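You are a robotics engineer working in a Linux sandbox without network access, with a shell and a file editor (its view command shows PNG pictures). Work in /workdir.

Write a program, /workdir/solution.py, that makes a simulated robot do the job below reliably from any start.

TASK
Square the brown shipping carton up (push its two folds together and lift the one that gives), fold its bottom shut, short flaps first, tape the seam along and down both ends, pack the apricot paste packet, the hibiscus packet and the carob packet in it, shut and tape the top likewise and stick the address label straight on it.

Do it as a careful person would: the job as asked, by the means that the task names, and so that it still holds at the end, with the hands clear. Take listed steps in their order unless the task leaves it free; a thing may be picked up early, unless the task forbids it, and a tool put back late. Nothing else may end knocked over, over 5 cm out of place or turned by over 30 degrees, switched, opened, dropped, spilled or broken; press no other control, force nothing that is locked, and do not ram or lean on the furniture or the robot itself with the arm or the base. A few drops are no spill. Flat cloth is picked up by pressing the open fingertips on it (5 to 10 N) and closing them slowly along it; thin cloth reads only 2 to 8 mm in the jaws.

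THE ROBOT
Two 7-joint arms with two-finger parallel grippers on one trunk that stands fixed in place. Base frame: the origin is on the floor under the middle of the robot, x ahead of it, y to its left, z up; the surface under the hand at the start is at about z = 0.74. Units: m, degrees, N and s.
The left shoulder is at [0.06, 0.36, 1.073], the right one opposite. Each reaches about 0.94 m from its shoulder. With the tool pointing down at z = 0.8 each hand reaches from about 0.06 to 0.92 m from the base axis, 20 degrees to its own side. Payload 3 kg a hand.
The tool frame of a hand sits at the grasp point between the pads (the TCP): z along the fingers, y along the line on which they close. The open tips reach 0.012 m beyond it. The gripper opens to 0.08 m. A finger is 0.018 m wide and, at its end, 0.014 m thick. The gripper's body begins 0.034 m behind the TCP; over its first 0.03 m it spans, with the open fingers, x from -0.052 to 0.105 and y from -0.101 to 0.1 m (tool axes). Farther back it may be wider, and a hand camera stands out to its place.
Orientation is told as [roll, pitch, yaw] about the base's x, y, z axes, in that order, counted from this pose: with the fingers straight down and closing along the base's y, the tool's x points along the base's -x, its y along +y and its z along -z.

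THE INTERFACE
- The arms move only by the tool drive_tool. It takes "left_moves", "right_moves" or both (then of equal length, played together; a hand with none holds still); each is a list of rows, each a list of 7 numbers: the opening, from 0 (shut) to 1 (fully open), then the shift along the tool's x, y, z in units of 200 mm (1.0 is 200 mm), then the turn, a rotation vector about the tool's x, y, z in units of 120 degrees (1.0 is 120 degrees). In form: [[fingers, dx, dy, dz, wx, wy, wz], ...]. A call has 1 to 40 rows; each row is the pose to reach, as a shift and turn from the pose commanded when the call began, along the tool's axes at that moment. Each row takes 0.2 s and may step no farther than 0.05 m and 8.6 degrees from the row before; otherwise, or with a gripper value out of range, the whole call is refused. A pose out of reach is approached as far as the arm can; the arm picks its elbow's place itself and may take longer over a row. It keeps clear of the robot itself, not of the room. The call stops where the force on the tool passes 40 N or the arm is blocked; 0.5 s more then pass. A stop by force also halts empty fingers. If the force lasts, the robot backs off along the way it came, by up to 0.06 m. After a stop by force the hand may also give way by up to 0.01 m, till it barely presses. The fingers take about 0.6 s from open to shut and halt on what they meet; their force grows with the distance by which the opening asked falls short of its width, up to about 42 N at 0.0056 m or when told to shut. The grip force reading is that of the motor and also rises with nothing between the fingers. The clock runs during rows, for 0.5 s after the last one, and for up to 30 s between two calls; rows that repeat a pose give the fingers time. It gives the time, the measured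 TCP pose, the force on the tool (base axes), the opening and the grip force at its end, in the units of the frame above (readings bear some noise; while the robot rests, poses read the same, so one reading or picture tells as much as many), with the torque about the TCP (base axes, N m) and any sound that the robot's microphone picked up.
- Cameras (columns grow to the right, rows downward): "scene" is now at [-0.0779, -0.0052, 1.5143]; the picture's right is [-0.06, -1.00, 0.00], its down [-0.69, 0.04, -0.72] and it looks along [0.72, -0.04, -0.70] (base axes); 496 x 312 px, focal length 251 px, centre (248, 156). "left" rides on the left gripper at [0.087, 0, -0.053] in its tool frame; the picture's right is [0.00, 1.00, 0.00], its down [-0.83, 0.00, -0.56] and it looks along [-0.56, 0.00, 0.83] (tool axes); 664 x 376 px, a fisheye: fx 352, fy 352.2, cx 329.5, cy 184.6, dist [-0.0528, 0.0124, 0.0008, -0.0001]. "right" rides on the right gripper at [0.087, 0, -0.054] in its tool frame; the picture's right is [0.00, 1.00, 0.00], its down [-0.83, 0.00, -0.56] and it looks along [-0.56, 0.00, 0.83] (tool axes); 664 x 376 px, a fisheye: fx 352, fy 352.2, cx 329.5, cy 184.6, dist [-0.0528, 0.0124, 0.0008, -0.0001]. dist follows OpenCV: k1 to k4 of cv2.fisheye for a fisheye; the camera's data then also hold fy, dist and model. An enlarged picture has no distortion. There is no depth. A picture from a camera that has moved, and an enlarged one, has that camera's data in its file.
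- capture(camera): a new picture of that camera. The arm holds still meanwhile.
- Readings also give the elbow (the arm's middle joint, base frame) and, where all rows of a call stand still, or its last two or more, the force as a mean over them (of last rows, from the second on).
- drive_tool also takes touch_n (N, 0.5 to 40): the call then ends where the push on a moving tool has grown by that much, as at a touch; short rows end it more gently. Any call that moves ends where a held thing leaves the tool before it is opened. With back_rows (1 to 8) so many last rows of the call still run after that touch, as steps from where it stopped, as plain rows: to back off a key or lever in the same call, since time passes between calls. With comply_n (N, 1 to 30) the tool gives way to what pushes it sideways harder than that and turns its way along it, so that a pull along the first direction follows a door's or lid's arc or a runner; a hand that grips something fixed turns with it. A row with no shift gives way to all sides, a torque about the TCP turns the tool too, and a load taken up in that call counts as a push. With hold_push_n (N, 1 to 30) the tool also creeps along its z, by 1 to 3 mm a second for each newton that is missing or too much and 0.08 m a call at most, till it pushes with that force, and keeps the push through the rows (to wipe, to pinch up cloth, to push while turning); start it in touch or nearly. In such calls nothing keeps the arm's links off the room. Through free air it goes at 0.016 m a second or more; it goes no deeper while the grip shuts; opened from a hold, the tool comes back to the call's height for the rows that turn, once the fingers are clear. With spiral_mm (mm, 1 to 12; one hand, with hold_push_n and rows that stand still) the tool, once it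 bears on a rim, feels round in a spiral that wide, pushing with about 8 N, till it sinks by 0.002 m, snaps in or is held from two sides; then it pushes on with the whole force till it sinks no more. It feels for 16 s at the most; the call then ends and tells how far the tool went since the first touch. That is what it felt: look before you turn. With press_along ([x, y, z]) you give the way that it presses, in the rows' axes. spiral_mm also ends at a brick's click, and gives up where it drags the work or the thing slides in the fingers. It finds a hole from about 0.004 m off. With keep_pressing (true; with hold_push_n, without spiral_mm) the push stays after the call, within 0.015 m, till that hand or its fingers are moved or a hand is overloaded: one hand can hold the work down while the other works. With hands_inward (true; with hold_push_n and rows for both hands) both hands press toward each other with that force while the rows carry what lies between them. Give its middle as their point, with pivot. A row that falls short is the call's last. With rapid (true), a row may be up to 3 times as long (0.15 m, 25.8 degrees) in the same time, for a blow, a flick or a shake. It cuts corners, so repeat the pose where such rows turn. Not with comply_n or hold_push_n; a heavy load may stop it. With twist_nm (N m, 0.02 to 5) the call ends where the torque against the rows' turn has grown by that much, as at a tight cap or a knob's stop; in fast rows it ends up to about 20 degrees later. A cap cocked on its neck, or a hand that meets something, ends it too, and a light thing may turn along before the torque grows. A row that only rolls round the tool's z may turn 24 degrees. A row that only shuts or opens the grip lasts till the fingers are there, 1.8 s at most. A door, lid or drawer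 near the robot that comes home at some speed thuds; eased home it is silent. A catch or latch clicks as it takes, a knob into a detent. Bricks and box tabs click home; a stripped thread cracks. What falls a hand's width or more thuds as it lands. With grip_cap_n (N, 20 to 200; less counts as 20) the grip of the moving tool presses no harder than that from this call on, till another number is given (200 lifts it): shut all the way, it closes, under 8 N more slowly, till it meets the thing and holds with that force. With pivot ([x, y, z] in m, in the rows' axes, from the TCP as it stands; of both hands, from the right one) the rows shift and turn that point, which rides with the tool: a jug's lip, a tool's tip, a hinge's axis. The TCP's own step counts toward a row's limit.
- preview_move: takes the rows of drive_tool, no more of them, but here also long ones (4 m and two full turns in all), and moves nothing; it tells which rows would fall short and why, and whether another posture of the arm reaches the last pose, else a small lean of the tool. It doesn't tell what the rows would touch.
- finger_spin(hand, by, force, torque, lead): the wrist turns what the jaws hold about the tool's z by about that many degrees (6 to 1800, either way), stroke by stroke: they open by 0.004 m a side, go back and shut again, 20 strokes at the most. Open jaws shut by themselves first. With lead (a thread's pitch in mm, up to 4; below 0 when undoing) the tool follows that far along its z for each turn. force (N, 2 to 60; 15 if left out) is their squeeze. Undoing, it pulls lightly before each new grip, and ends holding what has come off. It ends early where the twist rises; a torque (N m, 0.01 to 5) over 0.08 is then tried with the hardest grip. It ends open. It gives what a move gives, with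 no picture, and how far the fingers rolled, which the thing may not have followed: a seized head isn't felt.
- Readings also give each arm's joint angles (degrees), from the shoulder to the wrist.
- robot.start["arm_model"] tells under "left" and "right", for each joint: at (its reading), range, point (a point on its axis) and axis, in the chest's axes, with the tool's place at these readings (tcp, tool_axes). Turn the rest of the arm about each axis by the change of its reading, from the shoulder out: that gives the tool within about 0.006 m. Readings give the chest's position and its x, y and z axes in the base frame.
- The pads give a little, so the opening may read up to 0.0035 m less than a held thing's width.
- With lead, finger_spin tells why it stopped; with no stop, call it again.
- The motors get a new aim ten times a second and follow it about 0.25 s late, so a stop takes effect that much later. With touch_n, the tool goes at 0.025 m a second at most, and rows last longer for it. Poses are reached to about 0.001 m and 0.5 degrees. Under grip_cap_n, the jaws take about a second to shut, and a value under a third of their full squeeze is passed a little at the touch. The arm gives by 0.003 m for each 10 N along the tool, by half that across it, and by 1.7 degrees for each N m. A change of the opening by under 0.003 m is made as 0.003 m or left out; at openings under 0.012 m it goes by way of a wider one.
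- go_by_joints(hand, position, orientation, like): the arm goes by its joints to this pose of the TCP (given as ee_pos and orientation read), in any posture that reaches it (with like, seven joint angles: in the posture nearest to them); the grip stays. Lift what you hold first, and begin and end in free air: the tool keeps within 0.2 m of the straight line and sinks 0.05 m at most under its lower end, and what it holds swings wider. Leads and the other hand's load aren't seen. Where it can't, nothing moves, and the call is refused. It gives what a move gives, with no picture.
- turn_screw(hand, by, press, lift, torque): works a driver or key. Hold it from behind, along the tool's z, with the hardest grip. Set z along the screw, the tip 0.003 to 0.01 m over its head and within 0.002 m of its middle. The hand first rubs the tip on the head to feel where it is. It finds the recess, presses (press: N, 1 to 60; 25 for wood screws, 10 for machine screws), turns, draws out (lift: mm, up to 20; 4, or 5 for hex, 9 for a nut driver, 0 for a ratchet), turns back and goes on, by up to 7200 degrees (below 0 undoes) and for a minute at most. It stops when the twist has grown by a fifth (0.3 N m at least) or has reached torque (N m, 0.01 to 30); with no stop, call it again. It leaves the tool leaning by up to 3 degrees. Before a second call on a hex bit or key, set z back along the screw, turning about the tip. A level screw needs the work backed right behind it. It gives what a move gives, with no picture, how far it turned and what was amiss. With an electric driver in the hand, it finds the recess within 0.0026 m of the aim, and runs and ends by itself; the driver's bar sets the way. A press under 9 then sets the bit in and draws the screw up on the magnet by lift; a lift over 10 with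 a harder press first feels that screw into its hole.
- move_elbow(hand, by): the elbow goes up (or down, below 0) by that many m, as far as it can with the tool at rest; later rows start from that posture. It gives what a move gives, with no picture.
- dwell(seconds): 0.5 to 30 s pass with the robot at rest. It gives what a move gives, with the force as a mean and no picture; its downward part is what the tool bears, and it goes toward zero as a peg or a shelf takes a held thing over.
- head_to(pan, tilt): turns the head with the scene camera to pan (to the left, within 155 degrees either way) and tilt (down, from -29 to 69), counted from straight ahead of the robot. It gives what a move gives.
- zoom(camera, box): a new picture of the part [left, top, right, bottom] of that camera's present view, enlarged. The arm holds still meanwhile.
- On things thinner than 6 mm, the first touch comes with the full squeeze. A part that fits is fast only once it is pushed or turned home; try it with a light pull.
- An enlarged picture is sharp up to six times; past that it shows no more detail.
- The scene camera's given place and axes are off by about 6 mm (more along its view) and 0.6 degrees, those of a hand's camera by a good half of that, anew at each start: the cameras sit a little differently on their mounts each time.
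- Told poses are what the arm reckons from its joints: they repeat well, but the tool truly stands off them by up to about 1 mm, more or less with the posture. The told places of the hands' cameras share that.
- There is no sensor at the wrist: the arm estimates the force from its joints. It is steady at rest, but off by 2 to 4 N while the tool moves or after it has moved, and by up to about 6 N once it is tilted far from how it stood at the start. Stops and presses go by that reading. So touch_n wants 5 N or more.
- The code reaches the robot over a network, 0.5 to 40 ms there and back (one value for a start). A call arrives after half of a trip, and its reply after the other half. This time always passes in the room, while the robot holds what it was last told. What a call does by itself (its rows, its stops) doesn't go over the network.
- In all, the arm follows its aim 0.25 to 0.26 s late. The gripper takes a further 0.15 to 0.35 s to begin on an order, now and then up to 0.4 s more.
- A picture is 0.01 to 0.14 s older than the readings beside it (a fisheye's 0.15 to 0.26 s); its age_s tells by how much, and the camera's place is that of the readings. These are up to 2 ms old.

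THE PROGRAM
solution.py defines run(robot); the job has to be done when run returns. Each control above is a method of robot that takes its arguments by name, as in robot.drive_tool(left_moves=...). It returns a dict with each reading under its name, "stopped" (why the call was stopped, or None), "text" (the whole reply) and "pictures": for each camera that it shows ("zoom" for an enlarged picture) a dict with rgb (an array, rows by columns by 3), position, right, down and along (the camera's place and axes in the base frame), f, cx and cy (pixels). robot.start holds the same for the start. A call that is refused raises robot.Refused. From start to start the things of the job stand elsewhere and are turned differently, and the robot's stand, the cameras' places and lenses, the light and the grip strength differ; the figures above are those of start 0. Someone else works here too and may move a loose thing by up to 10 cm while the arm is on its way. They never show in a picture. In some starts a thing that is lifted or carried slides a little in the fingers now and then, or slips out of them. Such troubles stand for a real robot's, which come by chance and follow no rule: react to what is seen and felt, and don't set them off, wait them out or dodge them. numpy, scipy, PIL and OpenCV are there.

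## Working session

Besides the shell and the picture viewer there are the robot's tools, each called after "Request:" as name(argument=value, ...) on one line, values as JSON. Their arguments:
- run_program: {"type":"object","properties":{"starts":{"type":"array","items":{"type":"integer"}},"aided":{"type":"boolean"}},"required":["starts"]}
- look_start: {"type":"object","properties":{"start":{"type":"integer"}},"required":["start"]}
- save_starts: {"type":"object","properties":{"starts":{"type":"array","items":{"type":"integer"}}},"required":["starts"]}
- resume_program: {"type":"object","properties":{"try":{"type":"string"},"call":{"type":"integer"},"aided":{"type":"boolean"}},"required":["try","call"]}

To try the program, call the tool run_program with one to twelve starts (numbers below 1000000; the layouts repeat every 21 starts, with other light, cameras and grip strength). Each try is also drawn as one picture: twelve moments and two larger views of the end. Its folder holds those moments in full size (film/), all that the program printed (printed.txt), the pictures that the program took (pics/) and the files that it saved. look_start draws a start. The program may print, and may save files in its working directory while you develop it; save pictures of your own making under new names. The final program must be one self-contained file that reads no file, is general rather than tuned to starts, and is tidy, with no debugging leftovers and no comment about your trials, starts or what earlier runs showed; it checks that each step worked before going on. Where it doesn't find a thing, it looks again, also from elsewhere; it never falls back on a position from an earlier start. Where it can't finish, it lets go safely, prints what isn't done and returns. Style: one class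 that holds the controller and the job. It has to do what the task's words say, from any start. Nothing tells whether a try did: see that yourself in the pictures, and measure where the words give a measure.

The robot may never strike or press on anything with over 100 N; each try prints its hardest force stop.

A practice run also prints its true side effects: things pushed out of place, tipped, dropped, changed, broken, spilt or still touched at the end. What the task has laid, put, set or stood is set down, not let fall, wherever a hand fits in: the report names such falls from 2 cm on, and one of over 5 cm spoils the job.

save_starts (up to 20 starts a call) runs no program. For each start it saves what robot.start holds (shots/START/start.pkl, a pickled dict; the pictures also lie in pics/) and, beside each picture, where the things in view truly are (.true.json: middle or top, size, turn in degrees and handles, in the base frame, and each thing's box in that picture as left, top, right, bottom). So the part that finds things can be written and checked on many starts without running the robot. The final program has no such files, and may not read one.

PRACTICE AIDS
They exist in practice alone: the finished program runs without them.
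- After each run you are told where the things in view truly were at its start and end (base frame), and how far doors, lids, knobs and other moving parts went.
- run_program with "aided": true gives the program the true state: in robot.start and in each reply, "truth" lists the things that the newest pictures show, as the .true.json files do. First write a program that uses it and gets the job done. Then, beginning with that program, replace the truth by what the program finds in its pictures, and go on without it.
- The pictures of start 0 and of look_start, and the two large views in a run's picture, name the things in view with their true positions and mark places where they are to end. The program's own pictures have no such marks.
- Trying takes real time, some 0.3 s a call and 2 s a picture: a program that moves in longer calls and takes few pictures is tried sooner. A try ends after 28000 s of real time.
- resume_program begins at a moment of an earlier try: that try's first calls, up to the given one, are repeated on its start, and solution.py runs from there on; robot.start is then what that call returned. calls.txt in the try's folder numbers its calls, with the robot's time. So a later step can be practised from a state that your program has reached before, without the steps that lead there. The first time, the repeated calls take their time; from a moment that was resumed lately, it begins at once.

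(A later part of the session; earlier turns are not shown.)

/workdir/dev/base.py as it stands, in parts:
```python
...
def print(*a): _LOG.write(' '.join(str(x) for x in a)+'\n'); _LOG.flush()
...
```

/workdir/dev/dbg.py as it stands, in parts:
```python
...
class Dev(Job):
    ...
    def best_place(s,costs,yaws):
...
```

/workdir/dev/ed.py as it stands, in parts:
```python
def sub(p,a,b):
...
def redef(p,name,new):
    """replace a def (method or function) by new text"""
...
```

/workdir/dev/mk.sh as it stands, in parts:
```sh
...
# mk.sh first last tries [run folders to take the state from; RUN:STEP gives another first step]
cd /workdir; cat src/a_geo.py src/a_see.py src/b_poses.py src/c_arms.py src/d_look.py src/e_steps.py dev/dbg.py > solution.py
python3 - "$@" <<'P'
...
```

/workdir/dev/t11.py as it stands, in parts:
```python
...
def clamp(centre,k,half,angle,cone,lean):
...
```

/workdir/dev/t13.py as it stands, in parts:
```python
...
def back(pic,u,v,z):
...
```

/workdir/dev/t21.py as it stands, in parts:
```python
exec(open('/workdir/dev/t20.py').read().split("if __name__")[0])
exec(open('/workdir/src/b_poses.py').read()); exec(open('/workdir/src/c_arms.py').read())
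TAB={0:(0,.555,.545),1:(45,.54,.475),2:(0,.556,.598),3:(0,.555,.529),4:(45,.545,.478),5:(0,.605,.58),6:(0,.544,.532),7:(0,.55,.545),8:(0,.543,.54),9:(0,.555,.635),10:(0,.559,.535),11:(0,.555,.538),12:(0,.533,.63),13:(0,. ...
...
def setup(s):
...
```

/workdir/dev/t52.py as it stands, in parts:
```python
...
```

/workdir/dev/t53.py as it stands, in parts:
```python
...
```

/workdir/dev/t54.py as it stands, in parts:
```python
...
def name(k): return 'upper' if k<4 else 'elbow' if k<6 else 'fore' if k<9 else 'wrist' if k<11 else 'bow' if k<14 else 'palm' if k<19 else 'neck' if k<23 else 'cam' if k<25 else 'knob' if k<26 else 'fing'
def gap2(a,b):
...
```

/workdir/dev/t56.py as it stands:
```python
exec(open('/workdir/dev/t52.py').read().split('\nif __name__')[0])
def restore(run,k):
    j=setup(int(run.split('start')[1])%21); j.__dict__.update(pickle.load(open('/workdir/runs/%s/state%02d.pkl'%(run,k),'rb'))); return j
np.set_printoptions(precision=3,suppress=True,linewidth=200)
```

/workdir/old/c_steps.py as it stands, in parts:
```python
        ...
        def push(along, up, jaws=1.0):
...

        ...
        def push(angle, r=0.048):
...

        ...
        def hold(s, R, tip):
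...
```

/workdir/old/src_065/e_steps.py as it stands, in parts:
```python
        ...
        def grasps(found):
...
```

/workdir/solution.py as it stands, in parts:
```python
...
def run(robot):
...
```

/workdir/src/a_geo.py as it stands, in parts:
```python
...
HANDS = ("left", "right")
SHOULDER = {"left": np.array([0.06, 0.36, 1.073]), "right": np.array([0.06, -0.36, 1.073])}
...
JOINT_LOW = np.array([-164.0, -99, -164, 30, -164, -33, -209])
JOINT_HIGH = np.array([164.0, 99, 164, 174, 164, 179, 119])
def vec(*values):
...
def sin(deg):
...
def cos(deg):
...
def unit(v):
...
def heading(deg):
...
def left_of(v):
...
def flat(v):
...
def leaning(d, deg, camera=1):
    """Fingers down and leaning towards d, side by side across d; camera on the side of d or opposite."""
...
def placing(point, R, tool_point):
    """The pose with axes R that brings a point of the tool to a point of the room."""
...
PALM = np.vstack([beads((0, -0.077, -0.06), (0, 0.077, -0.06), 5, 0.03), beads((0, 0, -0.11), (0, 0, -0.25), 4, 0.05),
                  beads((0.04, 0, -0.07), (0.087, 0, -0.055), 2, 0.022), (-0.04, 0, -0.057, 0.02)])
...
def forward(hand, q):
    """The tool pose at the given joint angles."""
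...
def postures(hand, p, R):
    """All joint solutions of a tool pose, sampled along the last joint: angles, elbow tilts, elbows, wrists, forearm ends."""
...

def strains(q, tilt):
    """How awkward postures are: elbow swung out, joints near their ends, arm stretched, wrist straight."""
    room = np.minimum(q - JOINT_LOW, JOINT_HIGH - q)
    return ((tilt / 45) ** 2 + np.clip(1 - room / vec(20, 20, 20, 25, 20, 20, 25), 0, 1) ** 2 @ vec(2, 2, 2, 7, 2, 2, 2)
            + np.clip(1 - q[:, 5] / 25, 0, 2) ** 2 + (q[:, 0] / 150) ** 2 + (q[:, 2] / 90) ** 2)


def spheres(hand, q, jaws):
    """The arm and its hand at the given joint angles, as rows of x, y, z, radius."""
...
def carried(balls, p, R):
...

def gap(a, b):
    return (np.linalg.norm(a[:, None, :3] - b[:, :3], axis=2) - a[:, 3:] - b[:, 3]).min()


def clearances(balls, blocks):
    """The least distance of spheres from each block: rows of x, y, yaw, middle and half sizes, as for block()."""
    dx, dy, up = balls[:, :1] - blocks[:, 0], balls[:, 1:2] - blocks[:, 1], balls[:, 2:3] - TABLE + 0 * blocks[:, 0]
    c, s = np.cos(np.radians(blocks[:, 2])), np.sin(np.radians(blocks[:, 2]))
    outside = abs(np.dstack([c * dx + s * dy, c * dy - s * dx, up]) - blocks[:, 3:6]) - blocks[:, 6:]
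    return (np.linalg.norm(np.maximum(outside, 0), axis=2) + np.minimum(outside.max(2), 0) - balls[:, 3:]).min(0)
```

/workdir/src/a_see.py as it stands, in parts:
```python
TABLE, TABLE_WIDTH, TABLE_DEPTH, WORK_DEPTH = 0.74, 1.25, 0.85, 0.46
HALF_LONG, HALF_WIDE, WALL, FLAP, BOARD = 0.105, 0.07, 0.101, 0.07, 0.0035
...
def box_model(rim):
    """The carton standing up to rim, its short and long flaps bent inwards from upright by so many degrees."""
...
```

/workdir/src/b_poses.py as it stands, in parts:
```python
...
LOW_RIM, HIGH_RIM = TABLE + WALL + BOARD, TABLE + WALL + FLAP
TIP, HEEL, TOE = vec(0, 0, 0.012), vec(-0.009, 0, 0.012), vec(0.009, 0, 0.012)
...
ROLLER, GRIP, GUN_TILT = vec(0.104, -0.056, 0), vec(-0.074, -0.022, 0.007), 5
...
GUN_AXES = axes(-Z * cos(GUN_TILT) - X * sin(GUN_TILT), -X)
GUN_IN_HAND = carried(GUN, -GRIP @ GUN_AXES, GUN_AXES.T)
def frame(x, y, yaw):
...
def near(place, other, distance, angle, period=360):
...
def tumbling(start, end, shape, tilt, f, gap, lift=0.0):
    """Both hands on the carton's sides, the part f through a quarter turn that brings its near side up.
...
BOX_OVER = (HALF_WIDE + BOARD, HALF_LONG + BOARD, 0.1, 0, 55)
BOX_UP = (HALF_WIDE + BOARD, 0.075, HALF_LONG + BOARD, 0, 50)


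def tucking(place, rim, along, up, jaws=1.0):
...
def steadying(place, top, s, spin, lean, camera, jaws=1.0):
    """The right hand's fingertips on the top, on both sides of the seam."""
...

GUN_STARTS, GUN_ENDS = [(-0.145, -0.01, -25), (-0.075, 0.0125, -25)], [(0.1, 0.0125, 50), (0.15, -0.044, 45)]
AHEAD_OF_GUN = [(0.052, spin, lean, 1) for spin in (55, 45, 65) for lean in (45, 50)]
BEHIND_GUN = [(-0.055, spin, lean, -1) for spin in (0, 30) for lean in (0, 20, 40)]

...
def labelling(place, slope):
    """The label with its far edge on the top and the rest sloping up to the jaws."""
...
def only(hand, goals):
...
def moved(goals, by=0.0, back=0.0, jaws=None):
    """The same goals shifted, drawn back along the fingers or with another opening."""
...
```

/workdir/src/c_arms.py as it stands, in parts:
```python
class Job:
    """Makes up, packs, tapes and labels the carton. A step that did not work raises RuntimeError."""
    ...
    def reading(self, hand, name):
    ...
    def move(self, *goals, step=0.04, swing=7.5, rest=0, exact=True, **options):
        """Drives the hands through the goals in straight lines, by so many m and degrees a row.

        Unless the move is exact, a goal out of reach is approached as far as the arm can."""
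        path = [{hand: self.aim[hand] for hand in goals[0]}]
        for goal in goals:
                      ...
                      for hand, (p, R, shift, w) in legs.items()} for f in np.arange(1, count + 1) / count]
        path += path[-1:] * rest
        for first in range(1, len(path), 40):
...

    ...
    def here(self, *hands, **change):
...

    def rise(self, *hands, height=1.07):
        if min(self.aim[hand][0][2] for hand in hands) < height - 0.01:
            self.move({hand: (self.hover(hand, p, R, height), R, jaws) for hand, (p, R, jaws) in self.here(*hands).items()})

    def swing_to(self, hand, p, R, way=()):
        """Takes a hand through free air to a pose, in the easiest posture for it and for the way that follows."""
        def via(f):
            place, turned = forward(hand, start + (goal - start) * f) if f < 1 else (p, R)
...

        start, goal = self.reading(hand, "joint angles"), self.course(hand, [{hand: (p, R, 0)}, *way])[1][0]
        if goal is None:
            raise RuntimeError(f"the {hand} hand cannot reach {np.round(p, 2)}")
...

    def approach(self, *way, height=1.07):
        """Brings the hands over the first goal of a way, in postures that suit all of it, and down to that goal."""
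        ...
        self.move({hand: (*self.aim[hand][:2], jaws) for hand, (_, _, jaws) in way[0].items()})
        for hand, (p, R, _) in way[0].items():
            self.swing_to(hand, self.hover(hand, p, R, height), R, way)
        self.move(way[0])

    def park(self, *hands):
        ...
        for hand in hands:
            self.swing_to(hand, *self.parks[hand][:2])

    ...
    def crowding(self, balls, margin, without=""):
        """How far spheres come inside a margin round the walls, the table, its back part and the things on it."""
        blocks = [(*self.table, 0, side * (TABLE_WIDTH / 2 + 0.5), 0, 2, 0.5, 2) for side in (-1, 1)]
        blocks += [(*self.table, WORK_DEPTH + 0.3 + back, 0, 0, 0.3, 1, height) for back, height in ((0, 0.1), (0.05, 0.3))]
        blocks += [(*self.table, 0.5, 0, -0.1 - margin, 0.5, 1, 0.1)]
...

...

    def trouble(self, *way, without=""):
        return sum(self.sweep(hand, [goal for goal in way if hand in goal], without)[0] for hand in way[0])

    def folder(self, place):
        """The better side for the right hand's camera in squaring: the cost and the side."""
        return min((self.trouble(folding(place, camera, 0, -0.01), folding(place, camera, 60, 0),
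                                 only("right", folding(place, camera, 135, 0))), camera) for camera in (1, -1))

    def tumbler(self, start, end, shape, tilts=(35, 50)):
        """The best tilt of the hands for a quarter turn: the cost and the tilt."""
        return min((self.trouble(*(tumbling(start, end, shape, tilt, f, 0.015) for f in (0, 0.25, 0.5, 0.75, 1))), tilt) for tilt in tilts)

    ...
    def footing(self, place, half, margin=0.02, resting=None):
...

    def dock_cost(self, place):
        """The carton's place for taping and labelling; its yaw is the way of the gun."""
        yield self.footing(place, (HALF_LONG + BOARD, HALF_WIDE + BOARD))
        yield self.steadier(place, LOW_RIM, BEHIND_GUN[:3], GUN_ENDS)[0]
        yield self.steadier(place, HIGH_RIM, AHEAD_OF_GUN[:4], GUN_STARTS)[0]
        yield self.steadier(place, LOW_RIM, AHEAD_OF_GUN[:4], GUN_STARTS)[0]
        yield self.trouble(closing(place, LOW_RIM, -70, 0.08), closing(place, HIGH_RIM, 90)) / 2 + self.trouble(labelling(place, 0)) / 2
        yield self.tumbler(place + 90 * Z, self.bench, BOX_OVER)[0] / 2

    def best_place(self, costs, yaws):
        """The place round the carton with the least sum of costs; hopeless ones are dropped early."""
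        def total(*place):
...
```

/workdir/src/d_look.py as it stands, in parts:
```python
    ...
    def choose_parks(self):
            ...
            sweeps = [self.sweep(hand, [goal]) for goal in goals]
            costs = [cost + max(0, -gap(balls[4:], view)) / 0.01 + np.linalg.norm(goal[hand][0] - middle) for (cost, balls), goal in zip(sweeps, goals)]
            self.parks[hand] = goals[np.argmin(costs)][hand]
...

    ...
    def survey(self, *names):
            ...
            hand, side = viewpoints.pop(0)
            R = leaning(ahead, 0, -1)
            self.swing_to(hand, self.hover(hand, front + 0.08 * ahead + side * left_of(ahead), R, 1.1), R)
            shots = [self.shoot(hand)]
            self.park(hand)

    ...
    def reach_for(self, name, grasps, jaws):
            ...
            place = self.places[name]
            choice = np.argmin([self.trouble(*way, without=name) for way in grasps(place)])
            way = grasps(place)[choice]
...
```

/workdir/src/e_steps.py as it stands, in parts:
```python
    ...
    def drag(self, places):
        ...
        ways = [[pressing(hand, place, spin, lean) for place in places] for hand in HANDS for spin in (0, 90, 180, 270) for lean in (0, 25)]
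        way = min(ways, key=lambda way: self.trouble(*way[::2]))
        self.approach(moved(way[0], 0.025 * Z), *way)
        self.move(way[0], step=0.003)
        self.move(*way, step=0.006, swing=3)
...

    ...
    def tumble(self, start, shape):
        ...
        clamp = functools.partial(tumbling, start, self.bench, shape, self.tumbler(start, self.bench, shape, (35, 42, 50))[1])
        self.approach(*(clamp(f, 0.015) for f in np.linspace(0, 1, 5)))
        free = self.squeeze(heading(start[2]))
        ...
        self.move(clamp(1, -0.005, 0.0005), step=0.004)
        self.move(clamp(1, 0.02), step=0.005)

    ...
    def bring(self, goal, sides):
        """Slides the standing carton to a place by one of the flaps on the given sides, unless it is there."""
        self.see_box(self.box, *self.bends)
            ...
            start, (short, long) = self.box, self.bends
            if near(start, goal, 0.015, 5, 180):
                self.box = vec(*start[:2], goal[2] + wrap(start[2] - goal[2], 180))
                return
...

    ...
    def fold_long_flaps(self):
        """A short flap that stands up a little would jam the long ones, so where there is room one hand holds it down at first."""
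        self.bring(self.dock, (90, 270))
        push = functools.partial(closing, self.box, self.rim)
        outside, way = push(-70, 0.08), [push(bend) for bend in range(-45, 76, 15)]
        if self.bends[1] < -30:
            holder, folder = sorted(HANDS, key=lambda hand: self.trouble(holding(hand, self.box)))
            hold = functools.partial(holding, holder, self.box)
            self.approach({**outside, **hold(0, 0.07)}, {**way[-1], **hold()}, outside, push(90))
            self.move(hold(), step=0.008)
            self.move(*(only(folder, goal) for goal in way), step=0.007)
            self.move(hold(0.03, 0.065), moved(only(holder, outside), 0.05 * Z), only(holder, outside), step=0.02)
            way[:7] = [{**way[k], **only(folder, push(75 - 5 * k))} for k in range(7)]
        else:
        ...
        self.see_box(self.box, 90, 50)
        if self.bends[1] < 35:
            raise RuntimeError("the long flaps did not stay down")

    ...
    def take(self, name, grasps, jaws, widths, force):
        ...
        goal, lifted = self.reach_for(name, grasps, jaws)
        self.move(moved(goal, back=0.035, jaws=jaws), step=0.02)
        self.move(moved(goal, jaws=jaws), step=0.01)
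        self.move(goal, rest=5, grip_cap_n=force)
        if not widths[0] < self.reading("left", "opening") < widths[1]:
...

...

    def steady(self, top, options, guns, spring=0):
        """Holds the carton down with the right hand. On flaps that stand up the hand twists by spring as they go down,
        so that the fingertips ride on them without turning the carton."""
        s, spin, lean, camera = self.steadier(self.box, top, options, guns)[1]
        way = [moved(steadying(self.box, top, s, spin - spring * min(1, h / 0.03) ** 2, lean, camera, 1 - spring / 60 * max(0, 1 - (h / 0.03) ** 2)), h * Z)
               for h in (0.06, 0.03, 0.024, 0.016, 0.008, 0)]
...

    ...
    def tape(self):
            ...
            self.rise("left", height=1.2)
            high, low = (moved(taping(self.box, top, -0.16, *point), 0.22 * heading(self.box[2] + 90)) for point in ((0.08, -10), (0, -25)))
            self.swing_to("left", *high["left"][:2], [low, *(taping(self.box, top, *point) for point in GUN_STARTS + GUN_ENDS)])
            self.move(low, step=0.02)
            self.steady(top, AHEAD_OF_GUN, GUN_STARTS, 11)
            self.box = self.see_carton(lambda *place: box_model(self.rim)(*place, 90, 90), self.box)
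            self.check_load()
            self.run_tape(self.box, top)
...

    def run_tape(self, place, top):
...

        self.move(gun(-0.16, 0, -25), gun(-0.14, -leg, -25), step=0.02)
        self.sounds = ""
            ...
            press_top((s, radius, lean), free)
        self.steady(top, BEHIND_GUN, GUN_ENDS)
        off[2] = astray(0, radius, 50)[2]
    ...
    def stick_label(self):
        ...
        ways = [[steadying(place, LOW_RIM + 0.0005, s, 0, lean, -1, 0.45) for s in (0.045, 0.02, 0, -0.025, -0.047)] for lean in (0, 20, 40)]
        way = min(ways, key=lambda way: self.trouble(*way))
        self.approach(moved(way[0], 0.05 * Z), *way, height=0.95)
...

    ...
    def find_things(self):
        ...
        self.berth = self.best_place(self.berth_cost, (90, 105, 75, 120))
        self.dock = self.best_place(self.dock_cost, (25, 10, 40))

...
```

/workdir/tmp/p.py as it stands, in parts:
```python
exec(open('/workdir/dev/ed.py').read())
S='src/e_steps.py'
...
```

```bash
cd /workdir && cat > tmp/e1.py <<'E'
exec(open('/workdir/dev/ed.py').read())
# ---- geometry
redef('src/a_geo.py','strains','''
def strains(q, tilt):
    """How awkward postures are: elbow swung out, joints near their ends, arm stretched, wrist straight or folded right back."""
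    room = np.minimum(q - JOINT_LOW, JOINT_HIGH - q)
    return ((tilt / 45) ** 2 + np.clip(1 - room / vec(20, 20, 20, 25, 20, 20, 25), 0, 1) ** 2 @ vec(2, 2, 2, 7, 2, 2, 2)
            + np.clip(1 - q[:, 5] / 25, 0, 2) ** 2 + (np.maximum(q[:, 5] - 135, 0) / 8) ** 2 + (q[:, 0] / 150) ** 2 + (q[:, 2] / 90) ** 2)
''')
redef('src/a_geo.py','gap','''
def gap(a, b):
    return (np.linalg.norm(a[:, None, :3] - b[:, :3], axis=2) - a[:, 3:] - b[:, 3]).min()


def padded(balls):
    """Spheres with the room round the arm's links that the robot keeps free."""
    return np.column_stack([balls[:, :3], balls[:, 3] + 0.018 * (balls[:, 3] > 0.035)])
''')
# ---- poses
redef('src/b_poses.py','closing','''
def closing(place, rim, bend, radius=None):
    """The hands on the outsides of the long flaps, which are bent inwards by bend."""
    centre, t = frame(*place)
    radius = radius or np.interp(bend, (45, 75), (0.059, 0.048))
    return {hand: (*placing(centre + n * (radius * sin(bend) - BOARD * cos(bend) - HALF_WIDE)
                            + Z * (rim + radius * cos(bend) + BOARD * sin(bend)), leaning(n, 38, -1), TOE if bend > 52 else HEEL), 0.7)
            for hand, n in (("left", -left_of(t)), ("right", left_of(t)))}
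''')
redef('src/b_poses.py','taping','''
def taping(place, top, s, h, lean, aside=0.0):
    """The gun with its roller s along the seam and h above the top, its handle leaning forwards."""
    centre, t = frame(*place)
    a, b = -Z * cos(lean) - t * sin(lean), -t * cos(lean) + Z * sin(lean)
    R = np.column_stack([a, b, np.cross(a, b)])
    return {"left": (centre + s * t + aside * left_of(t) + (top + h) * Z + R @ (GRIP - ROLLER), R @ GUN_AXES, 0.0)}
''')
sub('src/b_poses.py','''GUN_STARTS, GUN_ENDS = [(-0.145, -0.01, -25), (-0.075, 0.0125, -25)], [(0.1, 0.0125, 50), (0.15, -0.044, 45)]
''','''GUN_WAY = [(-0.03, 0.08, -10, 0.22), (-0.16, 0.04, -20, 0.1), (-0.15, -0.02, -25), (-0.12, 0.015, -25), (-0.075, 0.0125, -25),
           (0.01, 0.0125, 15), (0.1, 0.0125, 50), (0.15, -0.044, 45)]
''')
sub('src/b_poses.py','for spin in (0, 30) for lean in (0, 20, 40)]','for spin in (0, 30, 60) for lean in (0, 20, 40)]')
open('/workdir/src/b_poses.py','a').write('''

def legs(way, step, swing):
    """A way cut into straight legs of so many m and degrees at most."""
    path = way[:1]
    for goal in way[1:]:
        moves = {hand: (p, R, goal[hand][0] - p, Rotation.from_matrix(R.T @ goal[hand][1]).as_rotvec()) for hand, (p, R, _) in path[-1].items()}
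        count = max(math.ceil(max(1, np.linalg.norm(shift) / step, math.degrees(np.linalg.norm(w)) / swing)) for _, _, shift, w in moves.values())
        path += [{hand: (p + shift * f, R @ Rotation.from_rotvec(w * f).as_matrix(), goal[hand][2]) for hand, (p, R, shift, w) in moves.items()}
                 for f in np.arange(1, count + 1) / count]
    return path
''')
# ---- arms
s=open('/workdir/src/c_arms.py').read()
a=s.index('        path = [{hand: self.aim[hand] for hand in goals[0]}]'); b=s.index('        path += path[-1:] * rest')
open('/workdir/src/c_arms.py','w').write(s[:a]+'        path = legs([self.here(*goals[0]), *goals], step, swing)\n'+s[b:])
redef('src/c_arms.py','course','''
    def course(self, hand, way, start=None):
        """How awkward a way is for an arm at best, and its postures at the goals, None at those out of reach.

        From its first posture on, which may be given, the arm moves its joints as little as it can;
        where one of them runs out, it swings round."""
        (middle, ahead), worst, total, tracks = frame(*self.table), np.zeros(1), 0, []
        last = None if start is None else (*forward(hand, start), start[None])
        for p, R, _ in (goal[hand] for goal in way):
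            q, tilt, *joints = postures(hand, p, R)
            if not len(q):
                worst = np.maximum(worst, 30 + 100 * abs(np.linalg.norm(p - 0.207 * R[:, 2] - SHOULDER[hand]) - 0.5))
                tracks.append(None)
                continue
            strain = strains(q, tilt)
            for joint, room in zip(joints, (0.15, 0.09, 0.09)):
                strain += (np.clip(abs((joint - middle) @ left_of(ahead)) + room - TABLE_WIDTH / 2, 0, None) / 0.015) ** 2
            if last:
                nearest = ((q * q).sum(1) - 2 * last[2] @ q.T).argmin(1)
                usual = 30 + 250 * math.dist(p, last[0]) + 75 * np.linalg.norm(cv2.Rodrigues(R.T @ last[1])[0])
                q, strain = q[nearest], strain[nearest] + (np.clip(abs(q[nearest] - last[2]).max(1) - usual, 0, None) / 8) ** 2
            strain = 30 * np.tanh(strain / 30)
            worst, total, last = np.maximum(worst, strain), total + strain, (p, R, q)
            tracks.append(q)
        cost = worst + 0.2 * total / len(way)
        return cost.min(), [None if q is None else q[cost.argmin()] for q in tracks]
''')
redef('src/c_arms.py','hover','''
    def hover(self, goals, height):
        """Goals at travelling height over the given ones, drawn in towards the shoulders as far as the reach demands."""
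        above = {}
        for hand, (p, R, jaws) in goals.items():
            inward = unit(flat(SHOULDER[hand] - p))
            poses = [(flat(p) + Z * max(height, p[2]) + inward * back, R, jaws) for back in np.arange(0, 0.3, 0.02)]
            above[hand] = poses[np.argmin([self.course(hand, [{hand: pose}])[0] + 0.3 * k for k, pose in enumerate(poses)])]
        return above

    def entry(self, way, height=1.07):
        """A way in short legs, beginning at travelling height."""
        return legs([self.hover(way[0], height), *way], 0.08, 25)
''')
redef('src/c_arms.py','rise','''
    def rise(self, *hands, height=1.07):
        if min(self.aim[hand][0][2] for hand in hands) < height - 0.01:
            self.move(self.hover(self.here(*hands), height))
''')
sub('src/c_arms.py','''    def swing_to(self, hand, p, R, way=()):
        """Takes a hand through free air to a pose, in the easiest posture for it and for the way that follows."""
''','''    def swing_to(self, hand, *way):
        """Takes a hand through free air to the first goal of a way, in the easiest posture for all of it."""
''')
sub('src/c_arms.py','''        start, goal = self.reading(hand, "joint angles"), self.course(hand, [{hand: (p, R, 0)}, *way])[1][0]
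''','''        (p, R, _), start, goal = way[0][hand], self.reading(hand, "joint angles"), self.course(hand, way)[1][0]
''')
sub('src/c_arms.py','''        for hand, (p, R, _) in way[0].items():
            self.swing_to(hand, self.hover(hand, p, R, height), R, way)
''','''        for hand in way[0]:
            self.swing_to(hand, *self.entry(way, height))
''')
sub('src/c_arms.py','self.swing_to(hand, *self.parks[hand][:2])','self.swing_to(hand, self.parks)')
sub('src/c_arms.py','((0, 0.1), (0.05, 0.3))','((0, 0.1), (0.04, 0.3))')
redef('src/c_arms.py','sweep','''
    def sweep(self, hand, way, without="", gun=False, start=None):
        """How awkward and how tight a way is for an arm, and the spheres that the arm takes up at each goal."""
        strain, track = self.course(hand, way, start)
        balls = [carried(PALM, *goal[hand][:2]) if q is None else spheres(hand, q, goal[hand][2]) for goal, q in zip(way, track)]
        if gun:
            balls = [np.vstack([arm, carried(GUN_IN_HAND, *goal[hand][:2])]) for arm, goal in zip(balls, way)]
        return strain + self.crowding(np.vstack(balls), 0.015, without), balls
''')
redef('src/c_arms.py','trouble','''
    def trouble(self, *way, without=""):
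        return sum(self.sweep(hand, [goal for goal in way if hand in goal], without)[0] for hand in way[0])

    def easiest(self, ways, without=""):
        """The index of the way that gives the least trouble."""
        return np.argmin([self.trouble(*self.entry(way), without=without) for way in ways])
''')
sub('src/c_arms.py','tumbling(start, end, shape, tilt, f, 0.015) for f in (0, 0.25','tumbling(start, end, shape, tilt, f, 0.02) for f in (0, 0.25')
redef('src/c_arms.py','steadier','''
    def steadier(self, place, top, options, left):
        """The easiest way of holding the carton down that keeps off the left arm's spheres: the cost and the way."""
        goals, left = [steadying(place, top, *option) for option in options], padded(np.vstack(left))
        arms = [self.sweep("right", [moved(goal, 0.12 * Z - 0.1 * heading(place[2] + 90)), moved(goal, 0.06 * Z), goal]) for goal in goals]
        return min((strain + (max(0, -gap(left, padded(np.vstack(right)))) / 0.01) ** 2, option) for (strain, right), option in zip(arms, options))
''')
redef('src/c_arms.py','dock_cost','''
    def dock_cost(self, place):
        """The carton's place for taping and labelling; its yaw is the way of the gun."""
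        yield self.footing(place, (HALF_LONG + BOARD, HALF_WIDE + BOARD))
        for top in (LOW_RIM, HIGH_RIM):
            cost, left = self.sweep("left", [taping(place, top, *point) for point in GUN_WAY], gun=True)
            yield cost
            yield (self.steadier(place, top, AHEAD_OF_GUN[:4], left[:5])[0] + self.steadier(place, top, BEHIND_GUN[1::2], left[6:])[0]) / 2
        yield self.trouble(closing(place, LOW_RIM, -70, 0.08), closing(place, HIGH_RIM, 90)) / 2 + self.trouble(labelling(place, 0)) / 2
        yield self.tumbler(place + 90 * Z, self.bench, BOX_OVER)[0] / 2
''')
# ---- looking
sub('src/d_look.py','max(0, -gap(balls[4:], view))','max(0, -gap(balls[0][4:], view))')
sub('src/d_look.py','''            R = leaning(ahead, 0, -1)
            self.swing_to(hand, self.hover(hand, front + 0.08 * ahead + side * left_of(ahead), R, 1.1), R)
''','''            self.swing_to(hand, self.hover({hand: (front + 0.08 * ahead + side * left_of(ahead), leaning(ahead, 0, -1), 1.0)}, 1.1))
''')
sub('src/d_look.py','choice = np.argmin([self.trouble(*way, without=name) for way in grasps(place)])','choice = self.easiest(grasps(place), name)')
# ---- steps
sub('src/e_steps.py','''        way = min(ways, key=lambda way: self.trouble(*way[::2]))
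        self.approach(moved(way[0], 0.025 * Z), *way)
''','''        way = ways[self.easiest([way[::2] for way in ways])]
        self.approach(moved(way[0], 0.025 * Z), *way[::2])
''')
sub('src/e_steps.py','''            way = min(ways, key=lambda way: self.trouble(*way[::2]))
''','''            way = ways[self.easiest([way[::2] for way in ways])]
''')
sub('src/e_steps.py','way = min(ways, key=lambda way: self.trouble(*way))','way = ways[self.easiest(ways)]')
sub('src/e_steps.py','''            self.move(*(only(folder, goal) for goal in way), step=0.007)
''','''            self.move(*(only(folder, goal) for goal in way[:7]), step=0.007)
''')
sub('src/e_steps.py','way[:7] = [{**way[k], **only(folder, push(75 - 5 * k))} for k in range(7)]','way[:6] = [{**goal, **only(folder, way[6])} for goal in way[:6]]')
sub('src/e_steps.py','{**way[-1], **hold()}','{**way[6], **hold()}')
sub('src/e_steps.py','''        self.move(moved(goal, back=0.035, jaws=jaws), step=0.02)
        self.move(moved(goal, jaws=jaws), step=0.01)
''','''        self.move(moved(goal, back=0.035, jaws=jaws), moved(goal, jaws=jaws), step=0.01, touch_n=10)
''')
sub('src/e_steps.py','''    def steady(self, top, options, guns, spring=0):
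        """Holds the carton down with the right hand. On flaps that stand up the hand twists by spring as they go down,
        so that the fingertips ride on them without turning the carton."""
        s, spin, lean, camera = self.steadier(self.box, top, options, guns)[1]
''','''    def steady(self, top, options, points, spring=0):
        """Holds the carton down with the right hand, clear of the gun at the given points. On flaps that stand up
        the hand twists by spring as they go down, so that the fingertips ride on them without turning the carton."""
        left = self.sweep("left", [taping(self.box, top, *point) for point in points], gun=True, start=self.reading("left", "joint angles"))[1]
        s, spin, lean, camera = self.steadier(self.box, top, options, left)[1]
''')
sub('src/e_steps.py','''            high, low = (moved(taping(self.box, top, -0.16, *point), 0.22 * heading(self.box[2] + 90)) for point in ((0.08, -10), (0, -25)))
            self.swing_to("left", *high["left"][:2], [low, *(taping(self.box, top, *point) for point in GUN_STARTS + GUN_ENDS)])
            self.move(low, step=0.02)
            self.steady(top, AHEAD_OF_GUN, GUN_STARTS, 11)
            self.box = self.see_carton(lambda *place: box_model(self.rim)(*place, 90, 90), self.box)
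''','''            self.swing_to("left", *(taping(self.box, top, *point) for point in GUN_WAY))
            self.steady(top, AHEAD_OF_GUN, GUN_WAY[:5], 11)
            if not near(self.see_carton(lambda *place: box_model(self.rim)(*place, 90, 90), self.box), self.box, 0.015, 6):
                raise RuntimeError("the carton has moved")
''')
sub('src/e_steps.py','self.move(gun(-0.16, 0, -25), gun(-0.14, -leg, -25), step=0.02)','self.move(gun(*GUN_WAY[1]), gun(*GUN_WAY[2]), gun(-0.14, -leg, -25), step=0.02)')
sub('src/e_steps.py','self.steady(top, BEHIND_GUN, GUN_ENDS)','self.steady(top, BEHIND_GUN, GUN_WAY[6:])')
E
python3 tmp/e1.py && dev/mk.sh 0 99 3 && cat dev/t21.py | head -30
```

```text
exec(open('/workdir/dev/t20.py').read().split("if __name__")[0])
exec(open('/workdir/src/b_poses.py').read()); exec(open('/workdir/src/c_arms.py').read())
TAB={0:(0,.555,.545),1:(45,.54,.475),2:(0,.556,.598),3:(0,.555,.529),4:(45,.545,.478),5:(0,.605,.58),6:(0,.544,.532),7:(0,.55,.545),8:(0,.543,.54),9:(0,.555,.635),10:(0,.559,.535),11:(0,.555,.538),12:(0,.533,.63),13:(0,.538,.584),14:(0,.557,.632),15:(0,.555,.547),16:(45,.55,.475),17:(0,.563,.587),18:(0,.554,.641),19:(0,.555,.53),20:(0,.548,.521)}
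class R0:
    def __init__(s,n): s.start=pickle.load(open(f'/workdir/shots/{n}/start.pkl','rb'))
def setup(s):
    j=Job(R0(s)); a,F,L=TAB[s]; f=heading(a); j.table=vec(*(F*f+(L-0.625)*left_of(f))[:2],a); T=alltruth(s)
    for k in (s+21,s+42):
        if k in STARTS: T={**alltruth(k),**T}
    for n in THINGS:
        t=true_place(T,n)
        if t is None and n=='tape gun': t=vec(*((F+0.345)*f+(L-0.3)*left_of(f))[:2],a-90)
        if t is None and n=='label': t=vec(*((F+0.13)*f+(L-0.94)*left_of(f))[:2],a)
        if t is not None: j.places[n]=t
    a,b=j.places['apricot paste packet'],j.places['carob packet']; j.places['tray']=vec(*(a+b)[:2]/2,yaw_of(b-a))
    return j
if __name__=='__main__':
  for s in map(int,sys.argv[1:]):
    j=setup(s); t0=time.time(); j.bench=j.best_place(j.bench_cost,(90,105,75,120)); j.dock=j.best_place(j.dock_cost,(25,10,40)); sq=j.best_place(j.squaring_cost,range(-120,-44,15)); f=lambda p,c:'(%.3f %.3f %.0f)'%tuple(p)+'+'.join('%.0f'%x for x in c(p))
    print(s,'flat',f(j.places['carton'],j.squaring_cost),'->',f(sq,j.squaring_cost),j.folder(sq)[1],'B',f(j.bench,j.bench_cost),'D',f(j.dock,j.dock_cost),'%.0fs'%(time.time()-t0),flush=True)
```

```bash
cd /workdir && cat > dev/t57.py <<'E'
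exec(open('/workdir/dev/t56.py').read())
exec(open('/workdir/dev/t54.py').read().split('\nif __name__')[0].split('\n',1)[1])
def show(j,place):
    for top in(HIGH_RIM,LOW_RIM):
        way=[taping(place,top,*p) for p in GUN_WAY]; c,tr=j.course('left',way); cost,left=j.sweep('left',way,gun=True)
        o=' top %.2f left %.1f/%.1f q0%s q6max %.0f'%(top,c,cost,np.round(tr[0]).astype(int) if tr[0] is not None else None,max(q[5] for q in tr if q is not None))
        for opts,l in((AHEAD_OF_GUN,left[:5]),(BEHIND_GUN,left[6:])):
            cs,op=j.steadier(place,top,opts,l); g=steadying(place,top,*op); st,r=j.sweep('right',[moved(g,0.12*Z-0.1*heading(place[2]+90)),moved(g,0.06*Z),g])
            gg,i,k=gap2(np.vstack(l),np.vstack(r)); o+=' | %.1f(%.1f) %s gap %.0f %s-%s'%(cs,st,op[1:3],gg,name(i%len(l[0])) if i%len(l[0])<32 else 'gun',name(k%32))
        print(o,flush=True)
if __name__=='__main__':
  for s in map(int,sys.argv[2:]):
    j=setup(s); t0=time.time(); j.bench=j.best_place(j.bench_cost,(90,105,75,120)); t1=time.time(); j.dock=j.best_place(j.dock_cost,(25,10,40)); f=lambda p,c:'(%.3f %.3f %.0f)'%tuple(p)+'+'.join('%.0f'%x for x in c(p))
    print(s,'B',f(j.bench,j.bench_cost),'D',f(j.dock,j.dock_cost),'%.0fs %.0fs'%(t1-t0,time.time()-t1),flush=True); show(j,j.dock)
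E
(OMP_NUM_THREADS=1 python3 dev/t57.py x 1 2 5 > tmp/o1.txt 2>&1 & OMP_NUM_THREADS=1 python3 dev/t57.py x 9 16 0 > tmp/o2.txt 2>&1; wait); cat tmp/o1.txt tmp/o2.txt
```

```text
1 B (0.592 0.337 89)1+0+0+0+2 D (0.560 0.345 8)4+4+0+5+0+0+0 4s 21s
 top 0.91 left 4.1/4.7 q0[-73  10  20 118  60 127  36] q6max 127 | 0.7(0.4) (45, 45) gap 13 gun-wrist | 0.2(0.2) (60, 20) gap 62 gun-palm
 top 0.84 left 3.1/3.8 q0[-52  16  -1 119  57 125  27] q6max 125 | 0.8(0.8) (45, 45) gap 16 gun-palm | 0.2(0.2) (60, 20) gap 62 gun-palm
2 B (0.682 0.012 95)0+0+0+11+2 D (0.695 0.006 25)0+1+0+1+0+0+2 15s 26s
 top 0.91 left 0.6/0.6 q0[ 11 -20  -6 151 112  71  33] q6max 71 | 0.0(0.0) (65, 50) gap 10 gun-palm | 0.0(0.0) (60, 20) gap 62 gun-palm
 top 0.84 left 0.8/0.8 q0[  7 -11  -4 153 115  77  24] q6max 77 | 0.0(0.0) (55, 45) gap 13 gun-palm | 0.0(0.0) (60, 20) gap 62 gun-palm
5 B (0.727 -0.014 91)0+0+0+1+1 D (0.710 0.015 28)3+1+0+1+0+1+1 12s 21s
 top 0.91 left 0.6/0.6 q0[  3 -20   2 151 116  71  33] q6max 71 | 0.0(0.0) (65, 45) gap 13 gun-palm | 0.0(0.0) (60, 40) gap 82 gun-palm
 top 0.84 left 0.9/0.9 q0[ -4 -12   8 153 118  77  24] q6max 77 | 0.1(0.1) (55, 50) gap 9 gun-palm | 0.0(0.0) (60, 20) gap 62 gun-palm
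9 B (0.695 0.016 90)0+0+0+7+1 D (0.683 -0.017 24)0+1+0+1+0+0+0 14s 8s
 top 0.91 left 0.5/0.5 q0[ 10 -20  -3 152 114  71  33] q6max 71 | 0.0(0.0) (65, 50) gap 10 gun-palm | 0.0(0.0) (60, 20) gap 62 gun-palm
 top 0.84 left 0.7/0.7 q0[  5 -12   0 153 116  77  24] q6max 77 | 0.0(0.0) (55, 45) gap 13 gun-palm | 0.0(0.0) (60, 20) gap 62 gun-palm
16 B (0.593 0.347 88)1+0+0+0+2 D (0.600 0.322 8)4+4+1+4+0+0+0 13s 15s
 top 0.91 left 3.1/4.0 q0[-36  11 -14 117  67 127  36] q6max 127 | 0.8(0.8) (45, 50) gap 11 gun-palm | 0.1(0.1) (60, 20) gap 62 gun-palm
 top 0.84 left 2.7/3.6 q0[-27  18 -23 117  65 127  27] q6max 127 | 1.5(1.4) (45, 50) gap 11 gun-palm | 0.1(0.1) (60, 20) gap 46 elbow-wrist
0 B (0.677 -0.020 91)0+0+0+0+0 D (0.688 -0.010 24)0+1+0+1+0+0+0 5s 7s
 top 0.91 left 0.5/0.5 q0[ 10 -21  -3 152 114  71  33] q6max 71 | 0.0(0.0) (55, 50) gap 9 gun-palm | 0.0(0.0) (60, 20) gap 62 gun-palm
 top 0.84 left 0.7/0.7 q0[  4 -12   1 153 116  77  24] q6max 77 | 0.0(0.0) (55, 50) gap 9 gun-palm | 0.0(0.0) (60, 20) gap 62 gun-palm
```

```bash
cd /workdir && python3 - <<'E'
exec(open('/workdir/dev/ed.py').read())
sub('src/c_arms.py','''        return min((strain + (max(0, -gap(left, padded(np.vstack(right)))) / 0.01) ** 2, option) for (strain, right), option in zip(arms, options))
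''','''        costs = [strain + (max(0, -gap(left, padded(np.vstack(right)))) / 0.01) ** 2 + 0.1 * k for k, (strain, right) in enumerate(arms)]
        return min(costs), options[np.argmin(costs)]
''')
sub('src/c_arms.py','"""The easiest way of holding the carton down that keeps off the left arm\'s spheres: the cost and the way."""','"""The first easy way of holding the carton down that keeps off the left arm\'s spheres: the cost and the way."""')
E
cat > tmp/a.py <<'E'
exec(open('/workdir/dev/t57.py').read().split('\nif __name__')[0])
for s,B in((2,vec(.682,.012,95)),(9,vec(.695,.016,90))):
    j=setup(s); print({k:np.round(v,3) for k,v in j.places.items()},j.table)
    for tilt in(35,42,50):
        way=[tumbling(B,B,BOX_UP,tilt,f,0.02) for f in(0,.25,.5,.75,1)]
        print(s,tilt,room(j,way),[round(j.trouble(g),1) for g in way],[round(j.sweep(h,way)[0],1) for h in HANDS])
        for h in HANDS:
            for g,b in zip(way,j.sweep(h,way)[1]):
                c=[j.crowding(x[None],0.015) for x in b]; k=np.argmax(c)
                if c[k]>1: print('   ',h,name(k),b[k],round(c[k],1))
E
python3 tmp/a.py x
```

```text
{'carton': array([  0.754,  -0.067, -89.   ]), 'label': array([  0.703,  -0.332, -24.   ]), 'tape gun': array([  0.875,   0.314, -93.   ]), 'apricot paste packet': array([0.663, 0.355, 5.   ]), 'hibiscus packet': array([0.67, 0.27, 5.  ]), 'carob packet': array([0.677, 0.185, 5.   ]), 'tray': array([  0.67 ,   0.27 , -85.292])} [ 0.556 -0.027  0.   ]
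2 35 l 0.1 -9mm carob@4 | r 0.6 51mm label@4 [np.float64(0.0), np.float64(0.2), np.float64(0.0), np.float64(0.0), np.float64(38.2)] [np.float64(37.6), np.float64(0.6)]
    left palm [0.745 0.173 0.775 0.03 ] 36.8
2 42 l 0.5 -5mm carob@4 | r 0.2 50mm label@3 [np.float64(0.7), np.float64(0.2), np.float64(0.0), np.float64(0.0), np.float64(19.4)] [np.float64(19.8), np.float64(0.2)]
    left palm [0.749 0.173 0.784 0.03 ] 17.1
2 50 l 1.6 -7mm carob@4 | r 1.0 50mm label@3 [np.float64(2.5), np.float64(0.1), np.float64(0.0), np.float64(0.0), np.float64(18.9)] [np.float64(20.4), np.float64(1.0)]
    left cam [0.644 0.216 0.792 0.022] 18.9
{'carton': array([   0.676,   -0.056, -103.   ]), 'label': array([ 0.713, -0.324, 14.   ]), 'tape gun': array([  0.9  ,   0.335, -90.   ]), 'apricot paste packet': array([  0.7  ,   0.395, -10.   ]), 'hibiscus packet': array([  0.686,   0.311, -10.   ]), 'carob packet': array([  0.671,   0.227, -10.   ]), 'tray': array([  0.686,   0.311, -99.794])} [0.555 0.01  0.   ]
9 35 l 0.1 -4mm carob@4 | r 0.0 17mm label@4 [np.float64(0.1), np.float64(0.1), np.float64(0.0), np.float64(0.0), np.float64(13.5)] [np.float64(13.6), np.float64(0.0)]
    left cam [0.67  0.223 0.798 0.022] 13.3
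9 42 l 0.2 -7mm carob@4 | r 0.3 26mm label@4 [np.float64(0.5), np.float64(0.3), np.float64(0.0), np.float64(0.0), np.float64(17.4)] [np.float64(17.7), np.float64(0.3)]
    left cam [0.672 0.223 0.795 0.022] 17.4
9 50 l 1.1 -10mm carob@4 | r 1.1 36mm label@4 [np.float64(2.3), np.float64(0.4), np.float64(0.0), np.float64(0.0), np.float64(21.8)] [np.float64(22.8), np.float64(1.1)]
    left cam [0.675 0.223 0.792 0.022] 21.8
```

```bash
cd /workdir && python3 - <<'E'
exec(open('/workdir/dev/ed.py').read())
sub('src/b_poses.py','''BOX_UP = (HALF_WIDE + BOARD, 0.075, HALF_LONG + BOARD, 0, 50)
''','''BOX_UP = (HALF_WIDE + BOARD, 0.075, HALF_LONG + BOARD, 0, 50)
TUMBLE_WAY = [(0, 0.015), (0.25, 0, 0.015), (0.5, 0, 0.015), (0.75, 0, 0.015), (1, 0.006), (1, 0.02, 0.025)]
''')
sub('src/c_arms.py','tumbling(start, end, shape, tilt, f, 0.02) for f in (0, 0.25, 0.5, 0.75, 1)','tumbling(start, end, shape, tilt, *point) for point in TUMBLE_WAY')
sub('src/e_steps.py','self.approach(*(clamp(f, 0.015) for f in np.linspace(0, 1, 5)))','self.approach(*(clamp(*point) for point in TUMBLE_WAY))')
sub('src/e_steps.py','self.move(clamp(1, 0.02), step=0.005)','self.move(*(clamp(*point) for point in TUMBLE_WAY[-2:]), step=0.005)')
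sub('src/e_steps.py','''        self.bring(self.dock, (90, 270))
        push = functools.partial(closing, self.box, self.rim)
''','''        self.bring(self.dock, (90, 270))
        place = self.box
        push = functools.partial(closing, place, self.rim)
''')
sub('src/e_steps.py','''        if self.bends[1] < 35:
            raise''','''        if self.bends[1] < 35 or not near(self.box, place, 0.018, 8):
            raise''')
sub('src/e_steps.py','''            if near(start, goal, 0.015, 5, 180):
''','''            if near(start, goal, 0.015, 5, 180) or long > 25:
''')
sub('src/e_steps.py','''"""Slides the standing carton to a place by one of the flaps on the given sides, unless it is there."""''','''"""Slides the standing carton to a place by one of the flaps on the given sides, unless it is there or they are all down."""''')
E
cat > dev/final.sh <<'E'
#!/bin/bash
cd /workdir; (cat src/head.py; cat src/a_geo.py src/a_see.py src/b_poses.py src/c_arms.py src/d_look.py src/e_steps.py; printf '\n\ndef run(robot):\n    Job(robot).work()\n') > solution.py; python3 -m pyflakes solution.py 2>/dev/null; python3 -c "import ast;ast.parse(open('solution.py').read())"
E
chmod +x dev/final.sh; cat > src/head.py <<'E'
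"""Makes up a flat shipping carton, packs three packets in it, tapes it shut and labels it, with two arms.

Things are found by fitting coloured models to the cameras' pictures. A place is (x, y, yaw) on the table;
lengths are in m, angles in degrees and forces in N.
"""
E
dev/mk.sh 0 99 3
```

```text
(no output)
```

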